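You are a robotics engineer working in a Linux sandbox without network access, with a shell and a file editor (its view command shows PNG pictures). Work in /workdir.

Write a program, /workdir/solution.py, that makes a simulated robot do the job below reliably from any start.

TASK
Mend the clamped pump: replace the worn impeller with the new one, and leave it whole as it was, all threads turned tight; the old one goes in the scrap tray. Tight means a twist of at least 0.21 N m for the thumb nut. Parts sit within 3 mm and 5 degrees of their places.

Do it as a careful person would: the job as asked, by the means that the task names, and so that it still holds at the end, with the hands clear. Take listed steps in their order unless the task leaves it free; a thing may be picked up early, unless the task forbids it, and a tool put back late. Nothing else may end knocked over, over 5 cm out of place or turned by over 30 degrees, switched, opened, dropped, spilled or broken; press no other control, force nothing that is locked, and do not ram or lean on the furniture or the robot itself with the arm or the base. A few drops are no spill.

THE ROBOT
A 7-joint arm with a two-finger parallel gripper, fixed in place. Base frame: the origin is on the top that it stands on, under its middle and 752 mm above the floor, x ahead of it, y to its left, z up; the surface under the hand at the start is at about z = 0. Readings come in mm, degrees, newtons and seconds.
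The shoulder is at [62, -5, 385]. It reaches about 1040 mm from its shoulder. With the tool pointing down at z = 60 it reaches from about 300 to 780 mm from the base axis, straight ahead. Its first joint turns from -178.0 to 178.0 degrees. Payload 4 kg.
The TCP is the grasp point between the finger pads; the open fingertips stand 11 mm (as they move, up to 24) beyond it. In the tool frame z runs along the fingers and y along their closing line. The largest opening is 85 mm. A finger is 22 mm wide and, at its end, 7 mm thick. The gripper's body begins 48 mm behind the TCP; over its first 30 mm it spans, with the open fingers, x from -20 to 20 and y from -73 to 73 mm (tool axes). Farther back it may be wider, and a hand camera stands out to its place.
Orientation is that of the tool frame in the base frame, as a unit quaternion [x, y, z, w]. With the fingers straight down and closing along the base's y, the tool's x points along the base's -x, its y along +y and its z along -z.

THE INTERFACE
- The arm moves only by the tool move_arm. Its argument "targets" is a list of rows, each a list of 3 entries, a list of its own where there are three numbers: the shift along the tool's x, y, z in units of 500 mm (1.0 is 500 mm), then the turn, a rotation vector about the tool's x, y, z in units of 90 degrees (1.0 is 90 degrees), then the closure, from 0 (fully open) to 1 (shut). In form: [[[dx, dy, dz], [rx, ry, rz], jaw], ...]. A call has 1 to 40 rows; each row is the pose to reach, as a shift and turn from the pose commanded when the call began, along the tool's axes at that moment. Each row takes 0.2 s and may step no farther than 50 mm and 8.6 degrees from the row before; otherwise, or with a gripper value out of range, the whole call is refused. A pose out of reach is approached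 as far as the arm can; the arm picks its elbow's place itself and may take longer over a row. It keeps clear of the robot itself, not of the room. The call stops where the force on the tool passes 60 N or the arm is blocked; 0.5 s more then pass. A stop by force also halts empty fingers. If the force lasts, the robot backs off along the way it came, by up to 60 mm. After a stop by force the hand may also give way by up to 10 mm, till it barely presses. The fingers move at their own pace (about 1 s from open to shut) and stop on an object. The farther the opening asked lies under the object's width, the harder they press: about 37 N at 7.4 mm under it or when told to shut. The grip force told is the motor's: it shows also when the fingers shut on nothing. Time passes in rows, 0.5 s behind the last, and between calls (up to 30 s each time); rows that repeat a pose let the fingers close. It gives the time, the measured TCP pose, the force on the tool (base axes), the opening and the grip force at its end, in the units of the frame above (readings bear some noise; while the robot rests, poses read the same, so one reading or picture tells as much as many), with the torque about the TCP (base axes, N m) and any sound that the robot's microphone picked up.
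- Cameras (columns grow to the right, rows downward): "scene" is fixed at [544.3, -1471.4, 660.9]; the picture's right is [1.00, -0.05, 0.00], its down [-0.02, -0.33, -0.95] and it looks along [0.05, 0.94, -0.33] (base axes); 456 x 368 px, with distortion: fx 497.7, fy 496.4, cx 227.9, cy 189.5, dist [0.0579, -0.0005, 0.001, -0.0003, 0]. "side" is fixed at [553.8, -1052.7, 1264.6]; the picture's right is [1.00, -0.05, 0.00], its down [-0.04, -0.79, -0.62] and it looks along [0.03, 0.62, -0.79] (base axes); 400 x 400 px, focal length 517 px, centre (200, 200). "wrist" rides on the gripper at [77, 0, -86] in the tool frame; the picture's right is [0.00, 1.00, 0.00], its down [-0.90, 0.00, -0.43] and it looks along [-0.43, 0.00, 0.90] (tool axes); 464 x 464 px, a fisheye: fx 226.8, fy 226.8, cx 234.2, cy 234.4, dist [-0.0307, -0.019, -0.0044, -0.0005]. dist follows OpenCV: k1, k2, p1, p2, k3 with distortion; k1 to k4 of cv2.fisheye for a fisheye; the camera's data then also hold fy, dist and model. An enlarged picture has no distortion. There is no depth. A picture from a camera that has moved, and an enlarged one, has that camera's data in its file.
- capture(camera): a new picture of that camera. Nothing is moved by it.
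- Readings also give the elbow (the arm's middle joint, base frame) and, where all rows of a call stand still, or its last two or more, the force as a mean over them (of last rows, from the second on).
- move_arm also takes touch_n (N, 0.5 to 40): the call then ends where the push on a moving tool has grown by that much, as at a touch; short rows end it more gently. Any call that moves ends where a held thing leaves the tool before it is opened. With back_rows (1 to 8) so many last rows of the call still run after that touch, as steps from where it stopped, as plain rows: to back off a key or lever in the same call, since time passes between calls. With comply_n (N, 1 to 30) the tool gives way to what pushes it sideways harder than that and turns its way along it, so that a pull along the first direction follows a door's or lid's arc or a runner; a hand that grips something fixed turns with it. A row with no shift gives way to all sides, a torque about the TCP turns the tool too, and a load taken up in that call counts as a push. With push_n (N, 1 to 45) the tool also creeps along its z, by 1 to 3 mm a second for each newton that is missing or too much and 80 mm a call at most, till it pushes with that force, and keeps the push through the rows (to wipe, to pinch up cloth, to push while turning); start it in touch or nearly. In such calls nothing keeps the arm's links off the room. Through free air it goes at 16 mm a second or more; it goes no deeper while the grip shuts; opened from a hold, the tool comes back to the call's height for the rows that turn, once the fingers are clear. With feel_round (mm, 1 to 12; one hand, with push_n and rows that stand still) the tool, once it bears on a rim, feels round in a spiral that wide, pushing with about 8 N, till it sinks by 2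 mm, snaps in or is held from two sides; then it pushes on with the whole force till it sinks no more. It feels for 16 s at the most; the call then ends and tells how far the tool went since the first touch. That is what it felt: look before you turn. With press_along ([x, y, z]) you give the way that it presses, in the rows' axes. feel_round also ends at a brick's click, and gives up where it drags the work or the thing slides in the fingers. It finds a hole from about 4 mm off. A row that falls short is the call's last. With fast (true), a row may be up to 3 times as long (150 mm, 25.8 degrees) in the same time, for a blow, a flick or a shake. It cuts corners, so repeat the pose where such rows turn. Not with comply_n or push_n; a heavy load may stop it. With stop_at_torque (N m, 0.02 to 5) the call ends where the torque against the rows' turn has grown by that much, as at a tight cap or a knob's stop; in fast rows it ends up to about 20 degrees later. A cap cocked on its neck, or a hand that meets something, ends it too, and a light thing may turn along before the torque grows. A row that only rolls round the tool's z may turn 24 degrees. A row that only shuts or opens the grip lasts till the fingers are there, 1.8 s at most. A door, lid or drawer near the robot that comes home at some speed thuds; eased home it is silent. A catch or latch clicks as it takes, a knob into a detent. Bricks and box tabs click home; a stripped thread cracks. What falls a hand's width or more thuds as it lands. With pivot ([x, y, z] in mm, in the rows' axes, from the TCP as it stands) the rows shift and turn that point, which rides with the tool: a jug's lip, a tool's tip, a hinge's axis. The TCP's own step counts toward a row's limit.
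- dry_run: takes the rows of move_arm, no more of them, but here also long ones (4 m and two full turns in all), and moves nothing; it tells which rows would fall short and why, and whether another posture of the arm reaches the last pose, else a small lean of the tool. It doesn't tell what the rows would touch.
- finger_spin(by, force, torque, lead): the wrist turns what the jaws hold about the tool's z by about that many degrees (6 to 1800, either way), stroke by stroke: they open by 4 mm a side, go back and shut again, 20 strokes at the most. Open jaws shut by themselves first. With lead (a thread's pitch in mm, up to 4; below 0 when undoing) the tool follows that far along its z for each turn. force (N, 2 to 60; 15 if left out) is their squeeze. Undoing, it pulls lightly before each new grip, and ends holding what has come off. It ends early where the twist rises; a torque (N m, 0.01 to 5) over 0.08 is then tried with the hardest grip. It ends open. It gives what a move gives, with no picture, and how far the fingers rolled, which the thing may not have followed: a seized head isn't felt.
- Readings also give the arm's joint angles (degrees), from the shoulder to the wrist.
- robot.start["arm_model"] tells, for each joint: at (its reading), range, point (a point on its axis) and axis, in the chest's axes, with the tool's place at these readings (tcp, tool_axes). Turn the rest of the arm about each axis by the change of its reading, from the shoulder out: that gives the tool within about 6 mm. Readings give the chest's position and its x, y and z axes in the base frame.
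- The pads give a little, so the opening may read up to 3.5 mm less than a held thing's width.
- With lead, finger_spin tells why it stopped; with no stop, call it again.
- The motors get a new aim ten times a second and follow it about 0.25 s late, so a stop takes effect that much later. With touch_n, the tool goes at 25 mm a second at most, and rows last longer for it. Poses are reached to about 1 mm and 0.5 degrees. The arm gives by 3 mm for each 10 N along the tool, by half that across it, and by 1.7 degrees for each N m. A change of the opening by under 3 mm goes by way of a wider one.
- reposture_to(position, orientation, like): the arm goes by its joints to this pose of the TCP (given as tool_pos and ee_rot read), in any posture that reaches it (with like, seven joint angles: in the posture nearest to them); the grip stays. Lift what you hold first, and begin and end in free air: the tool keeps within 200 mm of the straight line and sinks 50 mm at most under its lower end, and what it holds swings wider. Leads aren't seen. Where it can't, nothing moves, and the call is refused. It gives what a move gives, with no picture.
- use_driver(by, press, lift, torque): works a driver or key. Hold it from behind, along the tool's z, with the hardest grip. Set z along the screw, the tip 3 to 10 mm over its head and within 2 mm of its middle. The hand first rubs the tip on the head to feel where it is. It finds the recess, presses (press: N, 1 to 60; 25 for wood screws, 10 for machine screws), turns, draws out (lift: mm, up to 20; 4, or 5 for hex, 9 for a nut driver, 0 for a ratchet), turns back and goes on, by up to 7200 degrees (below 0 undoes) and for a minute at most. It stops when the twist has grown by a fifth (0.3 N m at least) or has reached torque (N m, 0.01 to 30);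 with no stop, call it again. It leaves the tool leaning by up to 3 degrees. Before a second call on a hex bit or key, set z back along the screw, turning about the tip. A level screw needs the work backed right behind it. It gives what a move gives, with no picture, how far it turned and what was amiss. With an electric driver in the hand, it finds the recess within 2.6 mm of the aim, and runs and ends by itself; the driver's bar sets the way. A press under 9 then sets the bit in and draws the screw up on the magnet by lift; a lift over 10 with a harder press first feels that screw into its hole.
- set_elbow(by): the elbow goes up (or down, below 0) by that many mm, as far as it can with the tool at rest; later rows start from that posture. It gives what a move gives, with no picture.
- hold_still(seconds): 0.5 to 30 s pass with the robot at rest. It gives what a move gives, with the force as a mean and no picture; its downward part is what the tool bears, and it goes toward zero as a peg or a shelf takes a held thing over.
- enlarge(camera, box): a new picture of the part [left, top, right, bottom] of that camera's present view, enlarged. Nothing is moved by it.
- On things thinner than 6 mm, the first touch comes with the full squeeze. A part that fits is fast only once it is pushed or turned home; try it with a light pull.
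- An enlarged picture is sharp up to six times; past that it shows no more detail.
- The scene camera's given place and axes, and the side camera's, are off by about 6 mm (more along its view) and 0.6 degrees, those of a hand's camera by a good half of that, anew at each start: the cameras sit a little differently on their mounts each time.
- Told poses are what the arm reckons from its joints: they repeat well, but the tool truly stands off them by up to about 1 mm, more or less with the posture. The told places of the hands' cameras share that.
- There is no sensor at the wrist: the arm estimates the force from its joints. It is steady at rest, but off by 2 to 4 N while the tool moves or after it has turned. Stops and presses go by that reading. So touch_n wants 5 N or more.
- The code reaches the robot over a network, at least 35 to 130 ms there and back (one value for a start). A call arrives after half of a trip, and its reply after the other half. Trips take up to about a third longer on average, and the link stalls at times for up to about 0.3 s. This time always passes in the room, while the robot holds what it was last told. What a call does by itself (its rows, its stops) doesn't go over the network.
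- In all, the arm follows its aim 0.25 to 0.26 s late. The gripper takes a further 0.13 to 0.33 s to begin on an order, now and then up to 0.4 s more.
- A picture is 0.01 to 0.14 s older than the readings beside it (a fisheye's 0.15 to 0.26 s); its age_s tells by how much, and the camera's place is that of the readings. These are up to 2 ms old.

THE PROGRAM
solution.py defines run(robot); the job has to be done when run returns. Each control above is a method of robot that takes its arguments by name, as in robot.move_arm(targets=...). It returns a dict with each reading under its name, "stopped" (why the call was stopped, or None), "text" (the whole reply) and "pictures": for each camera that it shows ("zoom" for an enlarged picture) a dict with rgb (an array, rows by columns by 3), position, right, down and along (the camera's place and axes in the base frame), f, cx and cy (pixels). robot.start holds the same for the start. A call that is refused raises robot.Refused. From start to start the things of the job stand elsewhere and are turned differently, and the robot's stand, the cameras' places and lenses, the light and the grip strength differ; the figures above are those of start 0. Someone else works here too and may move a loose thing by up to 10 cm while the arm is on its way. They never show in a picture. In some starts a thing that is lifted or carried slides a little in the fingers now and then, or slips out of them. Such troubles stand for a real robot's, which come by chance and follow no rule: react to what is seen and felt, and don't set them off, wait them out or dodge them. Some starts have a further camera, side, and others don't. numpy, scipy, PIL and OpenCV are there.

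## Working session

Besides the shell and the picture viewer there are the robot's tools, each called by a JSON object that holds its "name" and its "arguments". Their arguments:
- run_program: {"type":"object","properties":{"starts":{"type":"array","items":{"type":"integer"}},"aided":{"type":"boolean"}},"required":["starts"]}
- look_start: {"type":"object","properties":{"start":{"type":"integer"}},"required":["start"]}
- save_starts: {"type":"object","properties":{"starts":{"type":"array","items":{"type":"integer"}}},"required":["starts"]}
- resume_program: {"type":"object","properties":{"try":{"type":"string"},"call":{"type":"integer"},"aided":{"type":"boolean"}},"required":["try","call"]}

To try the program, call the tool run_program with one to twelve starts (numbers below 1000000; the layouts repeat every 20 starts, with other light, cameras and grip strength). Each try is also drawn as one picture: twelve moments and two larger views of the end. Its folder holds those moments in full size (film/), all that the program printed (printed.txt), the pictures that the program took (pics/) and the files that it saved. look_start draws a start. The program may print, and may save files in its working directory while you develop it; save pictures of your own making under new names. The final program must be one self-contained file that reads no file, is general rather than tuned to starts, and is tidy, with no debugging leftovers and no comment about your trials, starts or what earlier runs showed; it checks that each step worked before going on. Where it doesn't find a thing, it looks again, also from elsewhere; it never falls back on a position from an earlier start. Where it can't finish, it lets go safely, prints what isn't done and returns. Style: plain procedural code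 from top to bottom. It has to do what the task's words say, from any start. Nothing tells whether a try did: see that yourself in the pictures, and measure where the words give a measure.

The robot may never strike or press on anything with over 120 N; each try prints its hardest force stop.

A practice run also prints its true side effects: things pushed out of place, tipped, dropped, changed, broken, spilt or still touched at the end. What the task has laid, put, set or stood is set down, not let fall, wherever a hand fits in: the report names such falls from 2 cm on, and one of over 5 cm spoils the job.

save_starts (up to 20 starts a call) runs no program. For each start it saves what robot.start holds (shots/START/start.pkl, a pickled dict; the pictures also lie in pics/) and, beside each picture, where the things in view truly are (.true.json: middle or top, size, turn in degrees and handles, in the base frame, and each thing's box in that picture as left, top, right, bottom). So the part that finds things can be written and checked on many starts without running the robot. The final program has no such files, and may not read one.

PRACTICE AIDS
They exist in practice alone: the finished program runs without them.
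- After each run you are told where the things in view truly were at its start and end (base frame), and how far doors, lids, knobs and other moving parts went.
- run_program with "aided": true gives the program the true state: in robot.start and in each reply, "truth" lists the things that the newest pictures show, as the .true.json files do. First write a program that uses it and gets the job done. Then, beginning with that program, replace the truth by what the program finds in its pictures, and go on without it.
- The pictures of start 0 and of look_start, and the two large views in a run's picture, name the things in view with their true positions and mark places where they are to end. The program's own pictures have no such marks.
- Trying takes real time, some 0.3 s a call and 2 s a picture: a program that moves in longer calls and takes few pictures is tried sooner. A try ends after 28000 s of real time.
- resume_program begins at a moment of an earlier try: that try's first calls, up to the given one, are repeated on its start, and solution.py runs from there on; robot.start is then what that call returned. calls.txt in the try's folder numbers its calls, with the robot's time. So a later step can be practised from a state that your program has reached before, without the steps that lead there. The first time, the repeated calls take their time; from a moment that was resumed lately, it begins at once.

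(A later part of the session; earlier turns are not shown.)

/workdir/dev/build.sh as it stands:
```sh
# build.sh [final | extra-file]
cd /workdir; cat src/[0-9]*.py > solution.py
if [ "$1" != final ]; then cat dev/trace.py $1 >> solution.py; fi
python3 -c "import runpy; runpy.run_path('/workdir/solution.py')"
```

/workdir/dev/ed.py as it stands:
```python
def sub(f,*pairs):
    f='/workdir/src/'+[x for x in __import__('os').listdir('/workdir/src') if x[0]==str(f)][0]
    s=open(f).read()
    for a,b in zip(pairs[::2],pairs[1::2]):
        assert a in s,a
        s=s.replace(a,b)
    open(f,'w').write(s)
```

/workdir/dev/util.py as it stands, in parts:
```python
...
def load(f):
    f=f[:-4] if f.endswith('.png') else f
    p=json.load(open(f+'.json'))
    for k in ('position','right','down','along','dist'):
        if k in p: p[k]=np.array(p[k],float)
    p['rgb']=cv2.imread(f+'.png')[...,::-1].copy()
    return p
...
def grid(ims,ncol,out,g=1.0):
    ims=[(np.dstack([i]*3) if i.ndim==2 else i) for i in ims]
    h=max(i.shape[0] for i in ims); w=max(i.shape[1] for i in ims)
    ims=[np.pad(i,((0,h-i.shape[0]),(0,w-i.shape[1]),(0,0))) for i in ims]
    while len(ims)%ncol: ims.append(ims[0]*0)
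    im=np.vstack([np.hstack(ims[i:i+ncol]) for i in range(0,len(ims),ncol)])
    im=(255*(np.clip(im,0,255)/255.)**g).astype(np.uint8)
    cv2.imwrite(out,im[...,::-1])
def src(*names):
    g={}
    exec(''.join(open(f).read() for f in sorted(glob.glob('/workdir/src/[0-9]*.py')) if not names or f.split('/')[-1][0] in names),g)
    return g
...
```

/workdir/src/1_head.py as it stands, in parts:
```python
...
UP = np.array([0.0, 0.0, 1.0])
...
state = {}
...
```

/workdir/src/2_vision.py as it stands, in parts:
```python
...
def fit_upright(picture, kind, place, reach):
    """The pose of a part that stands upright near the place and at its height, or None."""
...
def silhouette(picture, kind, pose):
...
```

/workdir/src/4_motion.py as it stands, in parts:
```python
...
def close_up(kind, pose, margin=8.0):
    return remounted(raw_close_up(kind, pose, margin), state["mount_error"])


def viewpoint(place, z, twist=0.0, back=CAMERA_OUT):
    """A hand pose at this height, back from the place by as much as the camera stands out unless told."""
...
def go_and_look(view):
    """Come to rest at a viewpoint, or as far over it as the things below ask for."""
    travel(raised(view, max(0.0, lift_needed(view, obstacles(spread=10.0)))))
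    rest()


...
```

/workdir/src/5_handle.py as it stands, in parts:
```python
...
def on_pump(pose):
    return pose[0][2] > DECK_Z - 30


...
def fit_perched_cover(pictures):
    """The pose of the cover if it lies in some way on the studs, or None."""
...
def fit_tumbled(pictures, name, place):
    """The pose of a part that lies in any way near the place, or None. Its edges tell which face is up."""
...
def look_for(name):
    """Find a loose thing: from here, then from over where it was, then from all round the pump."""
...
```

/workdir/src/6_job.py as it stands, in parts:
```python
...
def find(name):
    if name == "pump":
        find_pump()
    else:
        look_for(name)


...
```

View /workdir/runs/031_start11/film.png

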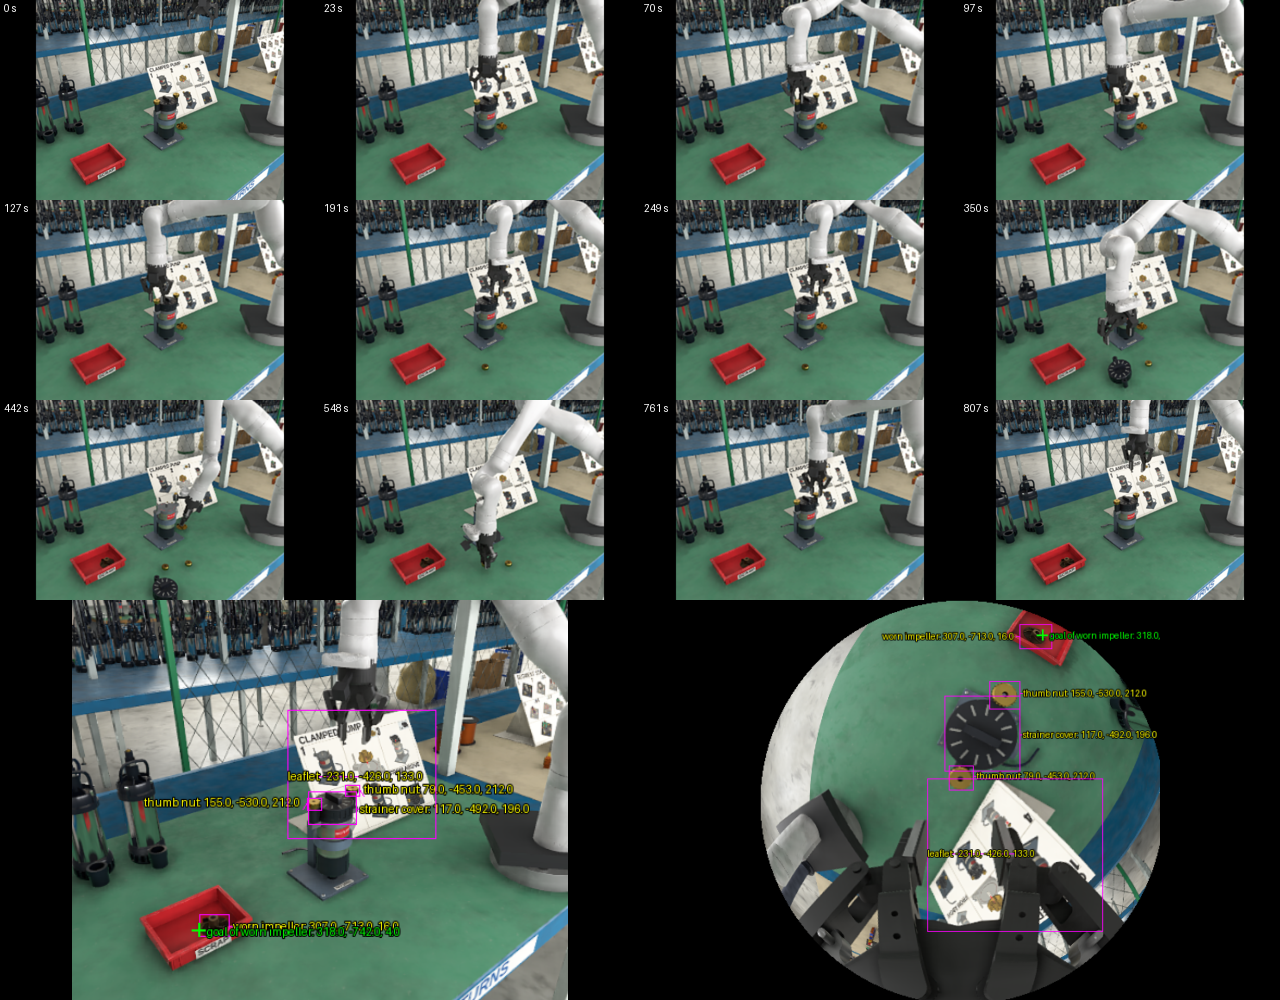

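```bash
cd /workdir && for d in runs/031_* runs/025_start1[34689]; do echo "$d $(grep -B1 '^= tray_in' $d/log.txt | sed 's/ F\[.*//; s/.*t=[0-9.]* //' | tr '\n' ' ' | cut -c1-200) $(python3 - <<E
import pickle,glob
for f in sorted(glob.glob('$d/fit_*.pkl'))[::-1]:
    t=[x for x in pickle.load(open(f,'rb'))[5] or [] if 'tray' in x['name']]
    if t: print(t[0].get('top') or t[0].get('centre')); break
E
)"; done; for s in 23 11; do grep -B28 -A12 "check_grip () -> False" runs/031_start$s/log.txt | grep -v "refine pic[0-9]* ?" | cut -c1-170 | tail -24; done;  grep -B12 -A10 "take_hold.*False" runs/031_start5/log.txt | cut -c1-170
```

```text
runs/031_start11 ([263.3 -554.9 339.5] <d 7.0 t0.2,0.2>) = tray_in (pic38) -> ([316.4 -745.0 4.0] <u 135.0 t0.0,0.0>)  [318.0, -742.0, 4.0]
runs/031_start21 ([308.9 -212.7 340.1] <d -112.6 t0.0,0.0>) = tray_in (pic47) -> ([284.3 71.2 4.0] <u 135.0 t0.0,0.0>)  [283.0, 71.0, 4.0]
runs/031_start22 ([534.4 271.6 340.4] <d 107.4 t0.0,-0.2>) = tray_in (pic38) -> ([744.2 317.0 4.0] <u 45.0 t0.0,0.0>)  [743.0, 318.0, 4.0]
runs/031_start23 ([399.9 -557.2 339.6] <d 17.1 t0.1,0.1>) = tray_in (pic45) -> ([298.7 -247.7 4.0] <u 90.0 t0.0,0.0>)  [300.0, -250.0, 4.0]
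runs/031_start26 ([613.2 -84.0 339.9] <d 68.8 t-0.1,0.1>) = tray_in (pic38) -> ([280.8 71.3 4.0] <u 135.0 t0.0,0.0>)  [283.0, 71.0, 4.0]
runs/031_start27 ([522.1 208.6 320.0] <d 132.8 t-0.2,-0.2>) = tray_in (pic36) -> ([168.1 300.6 4.0] <u 180.0 t0.0,0.0>) -- ([164.1 292.0 320.4] <d 70.4 t-0.2,-0.1>) = tray_in (pic152) -> ([150.0 301.2 4.0] <u 180.0 t0 [150.0, 300.0, 4.0]
runs/031_start28 ([405.6 222.8 320.4] <d 32.6 t-0.0,0.1>) = tray_in (pic29) -> ([149.0 302.5 4.0] <u 180.0 t0.0,0.0>)  [150.0, 300.0, 4.0]
runs/031_start29 ([401.2 179.5 320.2] <d 27.7 t0.1,-0.1>) = tray_in (pic32) -> ([160.9 248.5 4.0] <u 1.4 t0.0,0.0>)  [150.0, 250.0, 4.0]
runs/031_start30 ([174.6 561.4 339.6] <d 155.6 t0.1,-0.2>) = tray_in (pic38) -> ([303.4 751.4 4.0] <u 90.0 t0.0,0.0>)  [300.0, 750.0, 4.0]
runs/031_start32 ([410.2 19.8 340.0] <d -68.0 t0.0,0.0>) = tray_in (pic44) -> ([198.3 200.8 4.0] <u 180.0 t0.0,0.0>)  [200.0, 200.0, 4.0]
runs/031_start35 ([406.5 -247.5 340.3] <d -104.7 t-0.3,-0.0>) = tray_in (pic44) -> ([387.5 40.0 4.0] <u 135.0 t0.0,0.0>)  [389.0, 35.0, 4.0]
runs/031_start5 ([281.9 521.6 271.4] <d -28.0 t-0.1,-0.2>) = tray_in (pic26) -> ([226.3 382.6 4.0] <u 146.8 t0.0,0.0>)  [228.0, 385.0, 4.0]
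runs/025_start13 ([568.7 205.7 319.9] <d 129.7 t-0.3,-0.0>) = tray_in (pic72) -> ([204.0 300.1 4.0] <u 180.0 t0.0,0.0>)  [200.0, 300.0, 4.0]
runs/025_start14 ([410.8 20.3 339.6] <d -67.8 t-0.3,-0.1>) = tray_in (pic44) -> ([204.1 201.3 4.0] <u 180.0 t0.0,0.0>)  [200.0, 200.0, 4.0]
runs/025_start16 ([462.4 424.8 339.7] <d 123.5 t0.1,0.1>) = tray_in (pic38) -> ([150.1 299.2 4.0] <u 0.0 t0.0,0.0>)  [150.0, 300.0, 4.0]
runs/025_start18 ([522.3 208.4 319.8] <d 133.0 t-0.0,-0.1>) = tray_in (pic32) -> ([167.2 300.0 4.0] <u 180.0 t0.0,0.0>) -- ([164.0 291.7 320.2] <d 70.4 t0.2,0.1>) = tray_in (pic149) -> ([148.4 299.6 4.0] <u 180.0 t0.0 [150.0, 300.0, 4.0]
runs/025_start19 ([445.9 -121.8 320.1] <d -17.5 t-0.0,-0.1>) = tray_in (pic29) -> ([329.1 96.3 4.0] <u 135.0 t0.0,0.0>)  [318.0, 106.0, 4.0]
  . refine pic171 impeller (([50.8 -680.6 47.9] <u 12.9 t-14.2,-4.0>) 0.35)
  . refine pic171 impeller (([51.0 -680.9 44.6] <u 11.5 t-17.3,-4.3>) 0.40)
  . refine pic171 impeller (([44.1 -674.7 55.9] <u 6.4 t15.6,-4.9>) 0.22)
  . refine pic171 impeller (([41.7 -673.6 50.4] <u 27.4 t16.0,-0.4>) 0.21)
  . refine pic171 impeller (([54.0 -669.4 48.7] <u 18.3 t16.7,6.6>) 0.21)
  . refine pic171 impeller (([41.9 -687.1 59.6] <u 29.9 t-22.5,-1.1>) 0.23)
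  . refine pic171 impeller (([51.5 -683.0 53.3] <u 33.2 t-25.5,-0.6>) 0.40)
  . refine pic171 impeller (([50.7 -681.9 46.8] <u 28.9 t-23.3,-3.2>) 0.30)
  . refine pic171 impeller (([43.4 -671.4 56.9] <u 10.2 t24.1,-1.8>) 0.15)
  . refine pic171 impeller (([42.6 -668.8 53.6] <u 9.5 t25.4,-1.2>) 0.21)
  . refine pic171 impeller (([52.7 -677.9 47.0] <u 34.8 t21.4,2.8>) 0.27)
= check_grip () -> False
= grip ([-8.6 -0.2 40.1] <d -104.8 t0.1,-19.8>) part ([50.1 -680.1 55.0] <u 14.0 t0.2,0.2>) [('new impeller', [50.0, -681.0, 67.0], -166.0, 0), ('worn impeller', [299.0, 
> put_down (([49.9 -674.5 40.6] <d -90.8 t-19.8,0.4>) [50.0 -680.0 0.0] 4.50) #171 t=375.2 real=421
   #172 move_a22 t=382.5 ([49.3 -674.7 40.7] <d -90.9 t-19.7,0.6>) F[1.3 0.3 0.0] Tz0.01 g20.1/36 q[-97, 64, -12, 78, 28, 21, -22] ez573 stopped in row 21: touch
= lower (([49.9 -674.5 40.6] <d -90.8 t-19.8,0.4>) 7) -> 0.10
   #173 move_a1 t=383.6 ([49.7 -674.0 40.7] <d -90.9 t-19.7,0.6>) F[1.2 0.1 0.0] Tz0.03 g34.0/0 q[-97, 64, -12, 78, 28, 21, -22] ez573 
   #174 move_a4 t=384.9 ([49.6 -673.8 95.7] <d -90.9 t-19.7,0.6>) F[-0.7 -1.5 -0.4] Tz0.1 g34.0/0 q[-98, 58, -14, 79, 26, 26, -20] ez609 
= put_down  -> True
> pick_up (new impeller) #174 t=384.9 real=429
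= grasp_for (new impeller ([49.2 -680.1 0.0] <u 13.9 t0.0,0.0>) ()) -> (([49.2 -680.1 38.5] <d -91.1 t0.0,0.0>) 19.60)
   #175 move_a3 t=387.1 ([49.0 -679.7 94.0] <d -91.0 t-0.1,-0.4>) F[0.4 -0.9 0.4] Tz0.01 g36.0/0 q[-95, 70, -10, 45, 10, 66, -4] ez531 
   #176 move_a1 t=387.8 ([49.0 -679.6 93.8] <d -91.0 t-0.1,-0.4>) F[0.5 -1.3 -0.1] Tz0.01 g36.0/0 q[-95, 70, -10, 45, 10, 66, -4] ez531 
  . refine pic177 impeller (([49.8 -679.7 -0.3] <u 14.0 t0.3,-0.0>) 0.85)
  . refine pic232 impeller (([-10.0 -360.4 55.4] <u 43.5 t-10.7,2.2>) 0.43)
  . refine pic232 impeller (([-10.5 -360.1 47.4] <u -5.7 t-11.0,6.9>) 0.32)
  . refine pic232 impeller (([-3.7 -350.3 56.2] <u -1.4 t19.4,-4.0>) 0.27)
  . refine pic232 impeller (([-14.4 -347.7 56.7] <u 33.3 t20.6,0.4>) 0.22)
  . refine pic232 impeller (([-3.7 -347.7 40.4] <u 20.3 t13.8,-0.4>) 0.35)
  . refine pic232 impeller (([-7.1 -368.6 61.4] <u 11.8 t-21.0,2.7>) 0.32)
  . refine pic232 impeller (([-10.2 -361.7 50.9] <u 41.9 t-22.0,1.9>) 0.33)
  . refine pic232 impeller (([-10.2 -361.9 48.1] <u 45.8 t-23.4,3.4>) 0.27)
  . refine pic232 impeller (([-11.2 -345.5 60.3] <u 27.1 t28.5,-8.2>) 0.43)
  . refine pic232 impeller (([-2.9 -346.2 54.4] <u 39.3 t27.1,-6.4>) 0.26)
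  . refine pic232 impeller (([-2.9 -344.9 50.0] <u 39.5 t26.7,-4.8>) 0.24)
= check_grip () -> False
= grip ([-8.5 0.5 39.9] <d -119.9 t-0.1,-20.4>) part ([-9.9 -359.6 56.0] <u 18.8 t2.1,-0.4>) [('new impeller', [-9.0, -360.0, 68.0], -101.0, 2), ('worn impeller', [307.0,
> put_down (([-8.7 -355.5 41.6] <d -101.0 t-18.1,3.4>) [-10.0 -360.0 0.0] 4.50) #232 t=467.6 real=555
   #233 move_a21 t=474.5 ([-9.1 -355.5 41.6] <d -101.1 t-18.0,3.4>) F[-0.1 0.3 0.3] Tz0.01 g19.5/37 q[-95, 52, 9, 140, 13, -31, -14] ez641 stopped in row 20: touch
= lower (([-8.7 -355.5 41.6] <d -101.0 t-18.1,3.4>) 7) -> 0.04
   #234 move_a1 t=475.7 ([-9.1 -355.6 41.7] <d -101.1 t-18.0,3.4>) F[-0.5 -0.9 1.4] Tz0.02 g34.1/0 q[-95, 52, 9, 140, 13, -32, -14] ez641 
   #235 move_a4 t=477.1 ([-8.6 -355.2 96.9] <d -101.1 t-18.0,3.4>) F[0.8 -0.7 1.8] Tz0.05 g34.1/0 q[-96, 40, 8, 141, 15, -20, -15] ez704 
= put_down  -> True
> pick_up (new impeller) #235 t=477.1 real=564
= grasp_for (new impeller ([-10.4 -359.8 0.0] <u 18.8 t0.0,0.0>) ()) -> (([-10.4 -359.8 38.5] <d -101.2 t0.0,0.0>) 19.60)
   #236 move_a7 t=479.6 ([-9.8 -359.5 93.4] <d -101.0 t-0.1,0.3>) F[0.2 -1.3 0.9] Tz-0.01 g36.0/0 q[-105, 41, -5, 122, 13, 17, -13] ez703 
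   #237 move_a1 t=480.4 ([-9.8 -359.4 93.1] <d -101.0 t-0.3,0.4>) F[0.0 -1.8 0.8] Tz0.03 g36.0/0 q[-105, 41, -5, 123, 13, 17, -13] ez703 
  . refine pic238 impeller (([-10.7 -360.5 -0.1] <u 18.7 t0.3,-0.1>) 0.83)
= grasp_for (cover ([89.6 620.4 0.0] <u 177.6 t0.0,0.0>) ()) -> (([89.6 620.4 58.0] <d 87.6 t-0.0,-0.0>) 10.00)
   #164 move_a11 t=345.6 ([89.7 620.1 112.0] <d 87.7 t-0.2,0.0>) F[-0.4 -1.1 -0.5] Tz-0.06 g26.0/0 q[77, 62, -23, 64, 24, 58, -14] ez585 
   #165 move_a1 t=346.4 ([89.9 620.1 112.4] <d 87.6 t-0.2,0.0>) F[-0.2 -1.1 -0.4] Tz-0.04 g26.0/0 q[77, 62, -23, 64, 24, 58, -14] ez586 
  . refine pic166 cover (([89.6 620.6 -0.0] <u -2.5 t-0.0,-0.0>) 0.99)
= fit_upright (pic166 cover [89.6 620.4 0.0] 18) -> ([89.6 620.6 -0.0] <u -2.5 t0.0,0.0>)
= grasp_for (cover ([89.6 620.6 -0.0] <u -2.5 t0.0,0.0>) () ([89.6 620.4 58.0] <d 87.6 t-0.0,-0.0>)) -> (([89.6 620.6 58.0] <d 87.5 t-0.0,-0.0>) 10.00)
   #167 move_a7 t=348.6 ([89.5 620.4 81.7] <d 87.6 t-0.2,0.0>) F[0.5 0.1 -1.1] Tz0.2 g26.0/0 q[77, 64, -22, 65, 25, 55, -14] ez568 
   #168 move_a8 t=350.7 ([89.3 620.6 57.4] <d 87.6 t-0.2,0.0>) F[-0.8 0.3 2.6] Tz-0.12 g26.0/0 q[78, 67, -22, 65, 25, 53, -15] ez553 
= lower (([89.6 620.6 58.0] <d 87.5 t-0.0,-0.0>) 10) -> -0.60
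   #169 move_a1 t=352.1 ([89.3 620.5 57.7] <d 87.6 t-0.2,0.0>) F[-0.8 0.8 2.1] Tz-0.06 g0.0/31 q[78, 67, -22, 65, 25, 53, -15] ez554 
   #170 move_a1 t=352.8 ([89.3 620.6 57.8] <d 87.6 t-0.2,0.0>) F[-1.0 0.8 1.6] Tz-0.07 g0.0/31 q[78, 67, -22, 65, 25, 53, -15] ez554 
   #171 move_a1 t=354.3 ([89.3 620.5 57.8] <d 87.6 t-0.2,0.0>) F[-1.1 0.9 1.8] Tz-0.05 g26.0/0 q[78, 67, -22, 65, 25, 53, -15] ez554 
= take_hold (cover ([89.6 620.6 -0.0] <u -2.5 t0.0,0.0>) 10.00) -> False
   #172 move_a6 t=356.1 ([89.0 620.6 113.8] <d 87.6 t-0.1,0.1>) F[-0.5 1.3 1.2] Tz-0.18 g26.0/0 q[77, 62, -23, 64, 24, 58, -14] ez586 
= grasp_for (cover ([89.6 620.6 -0.0] <u -2.5 t0.0,0.0>) (([89.6 620.6 58.0] <d 87.5 t-0.0,-0.0>))) -> (([32.6 623.1 32.0] <d 177.5 t0.0,-0.0>) 19.00)
   #173 move_a13 t=359.3 ([32.7 623.1 86.4] <d 177.5 t0.1,-0.1>) F[-0.5 -0.1 0.4] Tz-0.05 g34.8/0 q[76, 69, -40, 64, 44, 62, 60] ez541 
   #174 move_a1 t=360.1 ([32.8 622.8 86.3] <d 177.4 t0.1,-0.1>) F[-1.0 0.1 1.3] Tz-0.02 g34.8/0 q[76, 69, -40, 64, 44, 62, 60] ez542 
  . refine pic175 cover (([72.9 637.9 -0.0] <u -27.0 t0.0,0.0>) 0.00)
  . refine pic175 cover (([83.1 625.8 0.0] <u 6.3 t-0.8,-0.1>) 0.10)
> look_for (cover) #175 t=360.1 real=409
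   #176 move_a19 t=364.7 ([85.5 543.8 320.8] <d 87.2 t0.1,0.2>) F[-1.0 0.7 0.4] Tz-0.13 g34.8/0 q[73, 38, -27, 72, 17, 74, -12] ez716 
   #177 move_a1 t=365.5 ([85.5 543.8 320.0] <d 87.2 t-0.2,0.0>) F[-0.9 1.0 0.8] Tz-0.16 g34.8/0 q[73, 39, -27, 72, 17, 74, -12] ez715 
= guesses_in (pic178 cover ([89.6 620.6 -0.0] <u -2.5 t0.0,0.0>)) -> (([68.8 714.1 0.0] <u 0.0 t0.0,0.0>) ([-242.2 469.5 0.0] <u 0.0 t0.0,0.0>) ([-313.3 393.8 0.0] <u 0.0
```

```bash
cd /workdir/dev && cat > t.py <<'E'
from util import *
g=src('1','2');UP=g['UP'];turn=g['turn']
ims=[]
for d in sorted(glob.glob('../runs/031_*')+glob.glob('../runs/025_*')):
    out={'new':[],'worn':[]}
    for f in sorted(glob.glob(d+'/fit_*.pkl')):
        p,kind,guess,r,caller,truth=pickle.load(open(f,'rb'))
        if kind!='impeller' or r[1]<0.55 or caller!='fit_upright': continue
        t=[x for x in truth if 'impeller' in x['name'] and 'centre' in x and np.linalg.norm(np.array(x['centre'])[:2]-r[0][0][:2])<8]
        if not t: continue
        pts=g['placed'](np.array([rad*g['direction'](np.arange(0,360,5.)) for rad in range(7,27,2)]).reshape(-1,3)+6*UP,r[0])
        pts=pts[~g['behind_fingers'](p,pts)][None]
        c=np.median(g['sample'](p,p['rgb'],pts)[0],0)
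        m=g['colours'](p)
        n=t[0]['name'].split()[0]
        out[n].append(f"{c[0]:.0f}/{c[1]/c[0]:.2f}/{c[2]/c[0]:.2f}")
        if len(out[n])<=2 and len(ims)<24: ims.append(cv2.resize(p['rgb'],(220,220),interpolation=cv2.INTER_AREA))
    print(d[-11:],'NEW',*out['new'][:4],'| WORN',*out['worn'][:4])
grid(ims,8,'/tmp/f.png')
E
python3 t.py
```

```text
/025_start0 NEW 117/0.75/0.27 114/0.76/0.31 109/0.74/0.28 | WORN 65/0.78/0.53 50/0.71/0.48
025_start11 NEW 165/0.83/0.37 140/0.79/0.31 171/0.83/0.37 196/0.85/0.39 | WORN 94/0.84/0.61 78/0.79/0.56 81/0.80/0.57
025_start13 NEW 242/0.81/0.39 148/0.72/0.29 156/0.75/0.32 | WORN 91/0.79/0.58 66/0.71/0.52
025_start14 NEW 141/0.77/0.30 109/0.78/0.35 121/0.77/0.34 | WORN 93/0.83/0.67 57/0.67/0.54
025_start16 NEW 94/0.84/0.40 80/0.81/0.35 83/0.82/0.36 | WORN 54/0.86/0.67 45/0.75/0.57
025_start17 NEW 220/0.83/0.41 117/0.79/0.32 108/0.78/0.31 | WORN 75/0.84/0.63 60/0.75/0.56
025_start18 NEW 88/0.83/0.36 107/0.79/0.31 100/0.79/0.27 | WORN 60/0.81/0.57 48/0.75/0.52
025_start19 NEW 137/0.78/0.34 134/0.74/0.29 106/0.74/0.29 | WORN 91/0.79/0.57 52/0.72/0.52
/025_start2 NEW 159/0.78/0.34 153/0.78/0.35 181/0.77/0.32 196/0.78/0.34 | WORN 78/0.80/0.57 76/0.78/0.58 67/0.79/0.58 83/0.79/0.57
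/025_start4 NEW 101/0.78/0.31 91/0.80/0.33 81/0.78/0.30 | WORN 68/0.82/0.59 58/0.72/0.50
/025_start5 NEW | WORN
/025_start6 NEW 116/0.78/0.26 146/0.77/0.30 128/0.78/0.27 | WORN 83/0.80/0.55 50/0.76/0.51
031_start11 NEW 162/0.83/0.37 155/0.83/0.36 173/0.84/0.37 176/0.83/0.37 | WORN 95/0.84/0.61 80/0.80/0.57 80/0.80/0.56
031_start21 NEW 85/0.83/0.33 100/0.81/0.35 80/0.79/0.34 | WORN 77/0.85/0.66 57/0.68/0.55
031_start22 NEW 146/0.80/0.36 104/0.78/0.31 112/0.79/0.30 | WORN 71/0.81/0.59 58/0.76/0.57
031_start23 NEW 100/0.79/0.31 106/0.81/0.36 96/0.76/0.28 90/0.77/0.28 | WORN 62/0.82/0.60 53/0.75/0.54
031_start26 NEW 113/0.78/0.29 128/0.78/0.31 125/0.78/0.29 | WORN 84/0.82/0.60 53/0.77/0.56
031_start27 NEW 108/0.74/0.28 106/0.74/0.28 99/0.73/0.26 | WORN 66/0.77/0.53 50/0.69/0.47
031_start28 NEW 92/0.72/0.24 92/0.71/0.24 86/0.71/0.24 | WORN 71/0.75/0.47 54/0.56/0.37
031_start29 NEW 124/0.80/0.36 131/0.78/0.34 100/0.79/0.29 | WORN 67/0.82/0.60 48/0.78/0.61
031_start30 NEW 179/0.77/0.34 158/0.74/0.31 194/0.78/0.35 151/0.75/0.31 | WORN 77/0.78/0.57 80/0.75/0.55 73/0.74/0.54
031_start32 NEW 129/0.79/0.31 119/0.78/0.30 117/0.75/0.28 | WORN 78/0.80/0.58 64/0.76/0.58
031_start35 NEW 163/0.79/0.35 129/0.79/0.34 133/0.76/0.29 128/0.78/0.32 | WORN 81/0.81/0.58 64/0.75/0.55 54/0.76/0.56 64/0.76/0.55
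/031_start5 NEW 106/0.83/0.34 98/0.86/0.39 88/0.83/0.35 | WORN 63/0.88/0.66 50/0.77/0.57
```

View /tmp/f.png

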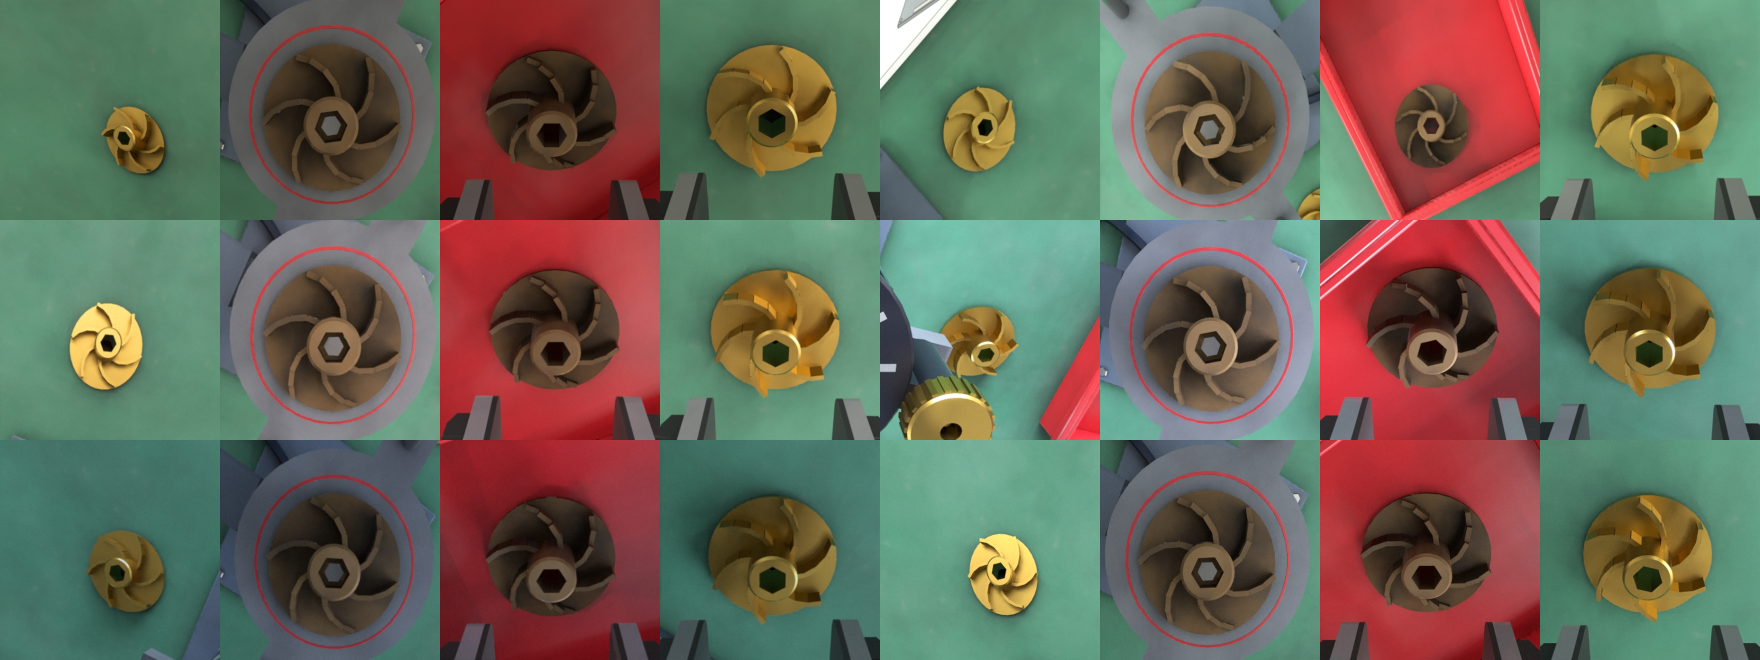

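```bash
cd /workdir/dev && python3 - <<'E'
from ed import sub
sub(2, '''    brass = (hue > 18) & (hue < 80) & (saturation > 0.3) & (value > 0.2 * usual)
''', '''    dullest = np.clip(state.get("worn_saturation", 1.0) - 0.15, 0.15, 0.3)
    brass = (hue > 18) & (hue < 80) & (saturation > dullest) & (value > 0.2 * usual)
''', '''def evidence(picture, kind, neighbours):
''', '''def saturation_of(picture, kind, pose):
    inside = silhouette(picture, kind, pose) > 0
    return np.median(cv2.cvtColor(picture["rgb"], cv2.COLOR_RGB2HSV)[inside, 1]) / 255.0 if inside.any() else 0.0


def evidence(picture, kind, neighbours):
''')
sub(5, '''    if kind == "cover" and on_pump(guess):
        return fit_perched_cover(pictures)
    return fit_tumbled(pictures, name, guess[0])


def is_another(name, pose):
    """Whether what was seen at the pose is the other part of the same kind."""
''', '''    if kind == "cover" and on_pump(guess):
        return fit_perched_cover(pictures)
    return fit_tumbled(pictures, name, guess[0])


def is_another(name, pose):
    """Whether what was seen at the pose is the other part of the same kind, by its colour or its place."""
    if name == "worn impeller":
        if saturation_of(close_up("impeller", pose), "impeller", pose) > state["worn_saturation"] + 0.18:
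            return True
''')
sub(6, '''        pose = fit_upright(close_up("impeller", pump, 11), "impeller", pump[0], 5)
        if pose is not None:
            state["shaft"] = state["places"][name] = pump[0], pose[1]
''', '''        picture = close_up("impeller", pump, 11)
        pose = fit_upright(picture, "impeller", pump[0], 5)
        if pose is not None:
            state["shaft"] = state["places"][name] = pump[0], pose[1]
            state["worn_saturation"] = saturation_of(picture, "impeller", pose)
''', '''"""Look straight down into the impeller's bore to learn how the hexagonal shaft is turned."""''',
'''"""Look straight down on the worn impeller to learn its colour and how the hexagonal shaft is turned."""''',
'''for x in (0, -15, 15, -30, 30) for y in (0, -16, 16)]''', '''for x in (0, -10, 10, -20, 20) for y in (0, -10, 10)]''',
'''np.minimum(out, 310) - np.maximum(out, 680)''', '''np.minimum(out, 280) - np.maximum(out, 690)''',
'''    else:
        look_for(name)


def recover''', '''    else:
        go_and_look(viewpoint(look_for(name)[0], 320.0))
        look_for(name)


def recover''', '''def find(name):
''', '''def find(name):
    """Find a thing; a loose one is then looked at once more from above."""
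''')
E
cat > t.py <<'E'
from util import *
g=src('1','2');UP=g['UP'];turn=g['turn']
for d in sorted(glob.glob('../runs/031_*')+glob.glob('../runs/025_*')):
    out={'new':[],'worn':[]}
    for f in sorted(glob.glob(d+'/fit_*.pkl')):
        p,kind,guess,r,caller,truth=pickle.load(open(f,'rb'))
        if kind!='impeller' or r[1]<0.55 or caller!='fit_upright': continue
        t=[x for x in truth if 'impeller' in x['name'] and 'centre' in x and np.linalg.norm(np.array(x['centre'])[:2]-r[0][0][:2])<8]
        if t: out[t[0]['name'].split()[0]].append(g['saturation_of'](p,'impeller',r[0]))
    if out['worn']:
        w=out['worn'][0]; print(d[-11:],round(w,2),'NEW',np.array(out['new'])-w,'WORN',np.array(out['worn'][1:])-w)
E
python3 t.py
```

```text
/025_start0 0.47 NEW [0.21 0.2  0.2 ] WORN [0.05]
025_start11 0.4 NEW [0.23 0.24 0.23 0.21 0.23 0.22 0.34 0.24 0.24] WORN [0.02 0.02]
025_start13 0.43 NEW [0.16 0.24 0.23] WORN [0.05]
025_start14 0.35 NEW [0.29 0.29 0.28] WORN [0.08]
025_start16 0.33 NEW [0.26 0.28 0.28] WORN [0.08]
025_start17 0.39 NEW [0.2  0.27 0.27] WORN [0.05]
025_start18 0.44 NEW [0.2  0.24 0.25] WORN [0.05]
025_start19 0.44 NEW [0.21 0.24 0.25] WORN [0.07]
/025_start2 0.44 NEW [0.21 0.22 0.21 0.2  0.34 0.21 0.22 0.21] WORN [ 0.    0.01 -0.    0.02  0.03]
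/025_start4 0.42 NEW [0.23 0.24 0.25] WORN [0.06]
/025_start6 0.45 NEW [0.26 0.22 0.24] WORN [0.04]
031_start11 0.4 NEW [0.23 0.23 0.22 0.22 0.24 0.24] WORN [0.02 0.02]
031_start21 0.33 NEW [0.31 0.27 0.29] WORN [0.07]
031_start22 0.41 NEW [0.22 0.25 0.24] WORN [0.03]
031_start23 0.4 NEW [0.25 0.22 0.25 0.25] WORN [0.05]
031_start26 0.4 NEW [0.28 0.25 0.25] WORN [0.04]
031_start27 0.47 NEW [0.22 0.22 0.23] WORN [0.07]
031_start28 0.52 NEW [0.21 0.2  0.21] WORN [0.07]
031_start29 0.39 NEW [0.24 0.25 0.27] WORN [0.04]
031_start30 0.45 NEW [0.2  0.21 0.2  0.21 0.22] WORN [0.01 0.02]
031_start32 0.42 NEW [0.25 0.25 0.25] WORN [0.02]
031_start35 0.43 NEW [0.18 0.22 0.24 0.25] WORN [0.02 0.03 0.03]
/031_start5 0.35 NEW [0.26 0.25 0.26] WORN [0.08]
```

```bash
cd /workdir && sed -i 's/state\["worn_saturation"\] + 0.18/state["worn_saturation"] + 0.15/' src/5_handle.py && bash dev/build.sh && cp -r src src_032
```

```text
(no output)
```

{"name": "run_program", "arguments": {"starts": [40,41,42,43,44,45,46,47,48,49,50,51], "aided": true}}

```text
start 40: the program ran to its end; ended at 703 s after 314 calls; force stops 0; side effects: none; picture: runs/032_start40/film.png
truly, at the start (base frame, mm): new impeller middle [691.0, -397.0, 12.0], turned 92.0 degrees; strainer cover middle [590.0, -216.0, 196.0], turned -45.0 degrees; thumb nut middle [552.0, -177.0, 212.0], turned -45.0 degrees; thumb nut middle [629.0, -254.0, 212.0], turned -45.0 degrees; scrap tray top [389.0, 35.0, 4.0], turned -45.0 degrees; scrap tray middle [389.0, 35.0, 18.0], turned -45.0 degrees
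truly, at the end (base frame, mm): new impeller middle [591.0, -216.0, 184.0], turned 76.0 degrees; strainer cover middle [591.0, -216.0, 196.0], turned -45.0 degrees; thumb nut middle [552.0, -177.0, 212.0], turned -39.0 degrees; thumb nut middle [629.0, -254.0, 212.0], turned -27.0 degrees; worn impeller middle [389.0, 36.0, 16.0], turned -24.0 degrees; scrap tray top [389.0, 35.0, 4.0], turned -45.0 degrees; leaflet middle [973.0, -203.0, 133.0], turned -55.0 degrees
The pump is whole with its new impeller, and the worn one is in the scrap tray.
real time 802

start 41: the program ran to its end; ended at 694 s after 304 calls; force stops 0; side effects: none; picture: runs/032_start41/film.png
truly, at the start (base frame, mm): new impeller middle [676.0, -303.0, 12.0], turned -18.0 degrees; strainer cover middle [484.0, -180.0, 196.0], turned -45.0 degrees; thumb nut middle [446.0, -142.0, 212.0], turned -45.0 degrees; thumb nut middle [523.0, -219.0, 212.0], turned -45.0 degrees; scrap tray top [283.0, 71.0, 4.0], turned -45.0 degrees
truly, at the end (base frame, mm): new impeller middle [485.0, -180.0, 184.0], turned 15.0 degrees; strainer cover middle [485.0, -180.0, 196.0], turned -45.0 degrees; thumb nut middle [446.0, -142.0, 212.0], turned -36.0 degrees; thumb nut middle [523.0, -219.0, 212.0], turned -26.0 degrees; worn impeller middle [305.0, 62.0, 16.0], turned -1.0 degrees; scrap tray top [283.0, 71.0, 4.0], turned -45.0 degrees
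The pump is whole with its new impeller, and the worn one is in the scrap tray.
real time 818

start 42: the program ran to its end; ended at 885 s after 414 calls; force stops 0; side effects: rp strainer on the floor; picture: runs/032_start42/film.png
truly, at the start (base frame, mm): new impeller middle [432.0, -34.0, 12.0], turned -69.0 degrees; strainer cover middle [491.0, 117.0, 196.0], turned -135.0 degrees; thumb nut middle [530.0, 155.0, 212.0], turned -135.0 degrees; thumb nut middle [453.0, 78.0, 212.0], turned -135.0 degrees; scrap tray top [743.0, 318.0, 4.0], turned -135.0 degrees
truly, at the end (base frame, mm): new impeller middle [491.0, 117.0, 184.0], turned 166.0 degrees; strainer cover middle [339.0, 104.0, -728.0], turned 156.0 degrees; thumb nut middle [507.0, 364.0, 8.0], turned 178.0 degrees; thumb nut middle [379.0, 331.0, 8.0], turned -175.0 degrees; worn impeller middle [723.0, 311.0, 16.0], turned -140.0 degrees; scrap tray top [743.0, 318.0, 4.0], turned -135.0 degrees; leaflet middle [512.0, -184.0, 133.0], turned -131.0 degrees
! put_on Slipped the cover slipped out of the fingers
! recover Stuck the cover was not found
! recover Stuck the cover was not found
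! recover Stuck the cover was not found
Stopped: the cover was not found. Not done: put on the cover, screw on the first nut, screw on the second nut.
real time 1108

start 43: the program ran to its end; ended at 778 s after 349 calls; force stops 0; side effects: none; picture: runs/032_start43/film.png
truly, at the start (base frame, mm): new impeller middle [237.0, -763.0, 12.0], turned -156.0 degrees; strainer cover middle [265.0, -570.0, 196.0], turned -90.0 degrees; thumb nut middle [265.0, -516.0, 212.0], turned -90.0 degrees; thumb nut middle [265.0, -624.0, 212.0], turned -90.0 degrees; scrap tray top [300.0, -250.0, 4.0], turned -90.0 degrees
truly, at the end (base frame, mm): new impeller middle [265.0, -570.0, 184.0], turned -150.0 degrees; strainer cover middle [265.0, -570.0, 196.0], turned -90.0 degrees; thumb nut middle [265.0, -516.0, 212.0], turned -95.0 degrees; thumb nut middle [265.0, -624.0, 212.0], turned -75.0 degrees; worn impeller middle [301.0, -250.0, 16.0], turned -61.0 degrees; scrap tray top [300.0, -250.0, 4.0], turned -90.0 degrees; leaflet middle [585.0, -745.0, 133.0], turned -93.0 degrees
! screw_on Slipped the first nut slipped out of the fingers
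The pump is whole with its new impeller, and the worn one is in the scrap tray.
real time 899

start 44: the program ran to its end; ended at 705 s after 314 calls; force stops 0; side effects: none; picture: runs/032_start44/film.png
truly, at the start (base frame, mm): new impeller middle [697.0, -375.0, 12.0], turned 171.0 degrees; strainer cover middle [590.0, -216.0, 196.0], turned -45.0 degrees; thumb nut middle [552.0, -177.0, 212.0], turned -45.0 degrees; thumb nut middle [629.0, -254.0, 212.0], turned -45.0 degrees; scrap tray top [389.0, 35.0, 4.0], turned -45.0 degrees
truly, at the end (base frame, mm): new impeller middle [591.0, -215.0, 184.0], turned -165.0 degrees; strainer cover middle [591.0, -216.0, 196.0], turned -45.0 degrees; thumb nut middle [552.0, -177.0, 212.0], turned -40.0 degrees; thumb nut middle [629.0, -254.0, 212.0], turned -27.0 degrees; worn impeller middle [391.0, 36.0, 16.0], turned -24.0 degrees; scrap tray top [389.0, 35.0, 4.0], turned -45.0 degrees
The pump is whole with its new impeller, and the worn one is in the scrap tray.
real time 767

start 45: the program ran to its end; ended at 721 s after 351 calls; force stops 0; side effects: none; picture: runs/032_start45/film.png
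truly, at the start (base frame, mm): new impeller middle [458.0, 626.0, 12.0], turned -4.0 degrees; strainer cover middle [286.0, 520.0, 196.0], turned 45.0 degrees; thumb nut middle [248.0, 482.0, 212.0], turned 45.0 degrees; thumb nut middle [324.0, 558.0, 212.0], turned 45.0 degrees; scrap tray top [228.0, 385.0, 4.0], turned 147.0 degrees
truly, at the end (base frame, mm): new impeller middle [286.0, 520.0, 184.0], turned 45.0 degrees; strainer cover middle [286.0, 520.0, 196.0], turned 45.0 degrees; thumb nut middle [248.0, 482.0, 212.0], turned 47.0 degrees; thumb nut middle [324.0, 558.0, 212.0], turned 58.0 degrees; worn impeller middle [240.0, 368.0, 16.0], turned 19.0 degrees; scrap tray top [228.0, 385.0, 4.0], turned 147.0 degrees; scrap tray middle [228.0, 385.0, 18.0], turned 147.0 degrees; leaflet middle [334.0, 884.0, 133.0], turned 53.0 degrees
The pump is whole with its new impeller, and the worn one is in the scrap tray.
real time 813

start 46: the program ran to its end; ended at 735 s after 343 calls; force stops 0; side effects: none; picture: runs/032_start46/film.png
truly, at the start (base frame, mm): new impeller middle [642.0, -247.0, 12.0], turned 30.0 degrees; strainer cover middle [484.0, -180.0, 196.0], turned -45.0 degrees; thumb nut middle [446.0, -142.0, 212.0], turned -45.0 degrees; thumb nut middle [523.0, -218.0, 212.0], turned -45.0 degrees; scrap tray top [283.0, 71.0, 4.0], turned -45.0 degrees
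truly, at the end (base frame, mm): new impeller middle [484.0, -180.0, 184.0], turned 15.0 degrees; strainer cover middle [484.0, -180.0, 196.0], turned -45.0 degrees; thumb nut middle [446.0, -142.0, 212.0], turned -41.0 degrees; thumb nut middle [523.0, -218.0, 212.0], turned 116.0 degrees; worn impeller middle [304.0, 63.0, 16.0], turned -1.0 degrees; scrap tray top [283.0, 71.0, 4.0], turned -45.0 degrees
! take_off Slipped the second nut slipped out of the fingers
! screw_on Slipped the second nut slipped out of the fingers
The pump is whole with its new impeller, and the worn one is in the scrap tray.
real time 838

start 47: the program ran to its end; ended at 752 s after 352 calls; force stops 0; side effects: none; picture: runs/032_start47/film.png
truly, at the start (base frame, mm): new impeller middle [624.0, 282.0, 12.0], turned -107.0 degrees; strainer cover middle [470.0, 265.0, 196.0], turned 0.0 degrees; thumb nut middle [416.0, 265.0, 212.0], turned 0.0 degrees; thumb nut middle [524.0, 265.0, 212.0], turned 0.0 degrees; scrap tray top [150.0, 300.0, 4.0], turned 0.0 degrees
truly, at the end (base frame, mm): new impeller middle [470.0, 265.0, 184.0], turned -120.0 degrees; strainer cover middle [471.0, 265.0, 196.0], turned 180.0 degrees; thumb nut middle [416.0, 265.0, 212.0], turned 12.0 degrees; thumb nut middle [524.0, 265.0, 212.0], turned 9.0 degrees; worn impeller middle [151.0, 300.0, 16.0], turned 44.0 degrees; scrap tray top [150.0, 300.0, 4.0], turned 0.0 degrees; leaflet middle [767.0, 504.0, 133.0], turned -4.0 degrees
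The pump is whole with its new impeller, and the worn one is in the scrap tray.
real time 859

start 48: the program ran to its end; ended at 696 s after 320 calls; force stops 0; side effects: none; picture: runs/032_start48/film.png
truly, at the start (base frame, mm): new impeller middle [692.0, 278.0, 12.0], turned 51.0 degrees; strainer cover middle [470.0, 265.0, 196.0], turned 0.0 degrees; thumb nut middle [416.0, 265.0, 212.0], turned 0.0 degrees; thumb nut middle [524.0, 265.0, 212.0], turned 0.0 degrees; scrap tray top [150.0, 300.0, 4.0], turned 0.0 degrees
truly, at the end (base frame, mm): new impeller middle [470.0, 265.0, 184.0], turned 60.0 degrees; strainer cover middle [470.0, 265.0, 196.0], turned 0.0 degrees; thumb nut middle [416.0, 265.0, 212.0], turned 14.0 degrees; thumb nut middle [524.0, 265.0, 212.0], turned 10.0 degrees; worn impeller middle [151.0, 301.0, 16.0], turned 43.0 degrees; scrap tray top [150.0, 300.0, 4.0], turned 0.0 degrees
The pump is whole with its new impeller, and the worn one is in the scrap tray.
real time 797

start 49: the program ran to its end; ended at 658 s after 311 calls; force stops 0; side effects: none; picture: runs/032_start49/film.png
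truly, at the start (base frame, mm): new impeller middle [600.0, 223.0, 12.0], turned -12.0 degrees; strainer cover middle [470.0, 215.0, 196.0], turned 0.0 degrees; thumb nut middle [416.0, 215.0, 212.0], turned 0.0 degrees; thumb nut middle [524.0, 215.0, 212.0], turned 0.0 degrees; scrap tray top [150.0, 250.0, 4.0], turned 0.0 degrees; submersible pump middle [181.0, 572.0, 140.0], turned 4.0 degrees; submersible pump middle [59.0, 588.0, 140.0], turned -6.0 degrees
truly, at the end (base frame, mm): new impeller middle [470.0, 215.0, 184.0], turned -60.0 degrees; strainer cover middle [470.0, 216.0, 196.0], turned 0.0 degrees; thumb nut middle [416.0, 215.0, 212.0], turned 6.0 degrees; thumb nut middle [524.0, 215.0, 212.0], turned 4.0 degrees; worn impeller middle [169.0, 259.0, 16.0], turned 37.0 degrees; scrap tray top [150.0, 250.0, 4.0], turned 0.0 degrees
The pump is whole with its new impeller, and the worn one is in the scrap tray.
real time 729

start 50: the program ran to its end; ended at 719 s after 333 calls; force stops 0; side effects: none; picture: runs/032_start50/film.png
truly, at the start (base frame, mm): new impeller middle [325.0, 287.0, 12.0], turned 137.0 degrees; strainer cover middle [265.0, 430.0, 196.0], turned -90.0 degrees; thumb nut middle [265.0, 484.0, 212.0], turned -90.0 degrees; thumb nut middle [265.0, 376.0, 212.0], turned -90.0 degrees; scrap tray top [300.0, 750.0, 4.0], turned -90.0 degrees; leaflet middle [598.0, 148.0, 133.0], turned -98.0 degrees
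truly, at the end (base frame, mm): new impeller middle [265.0, 430.0, 184.0], turned 150.0 degrees; strainer cover middle [265.0, 431.0, 196.0], turned -90.0 degrees; thumb nut middle [265.0, 484.0, 212.0], turned -80.0 degrees; thumb nut middle [265.0, 376.0, 212.0], turned -81.0 degrees; worn impeller middle [291.0, 729.0, 16.0], turned -90.0 degrees; scrap tray top [300.0, 750.0, 4.0], turned -90.0 degrees
The pump is whole with its new impeller, and the worn one is in the scrap tray.
real time 837

start 51: the program ran to its end; ended at 802 s after 395 calls; force stops 0; side effects: none; picture: runs/032_start51/film.png
truly, at the start (base frame, mm): new impeller middle [0.0, -421.0, 12.0], turned -98.0 degrees; strainer cover middle [117.0, -491.0, 196.0], turned 135.0 degrees; thumb nut middle [155.0, -530.0, 212.0], turned 135.0 degrees; thumb nut middle [79.0, -453.0, 212.0], turned 135.0 degrees; scrap tray top [318.0, -742.0, 4.0], turned 135.0 degrees
truly, at the end (base frame, mm): new impeller middle [117.0, -492.0, 184.0], turned -106.0 degrees; strainer cover middle [117.0, -492.0, 196.0], turned 135.0 degrees; thumb nut middle [155.0, -530.0, 212.0], turned 140.0 degrees; thumb nut middle [79.0, -453.0, 212.0], turned 153.0 degrees; worn impeller middle [311.0, -720.0, 16.0], turned 78.0 degrees; scrap tray top [320.0, -736.0, 4.0], turned 133.0 degrees; leaflet middle [-231.0, -426.0, 133.0], turned 134.0 degrees
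! scrap Slipped the worn impeller slipped out of the fingers
! scrap Slipped the worn impeller slipped out of the fingers
! scrap Slipped the worn impeller slipped out of the fingers
The pump is whole with its new impeller, and the worn one is in the scrap tray.
real time 961
```

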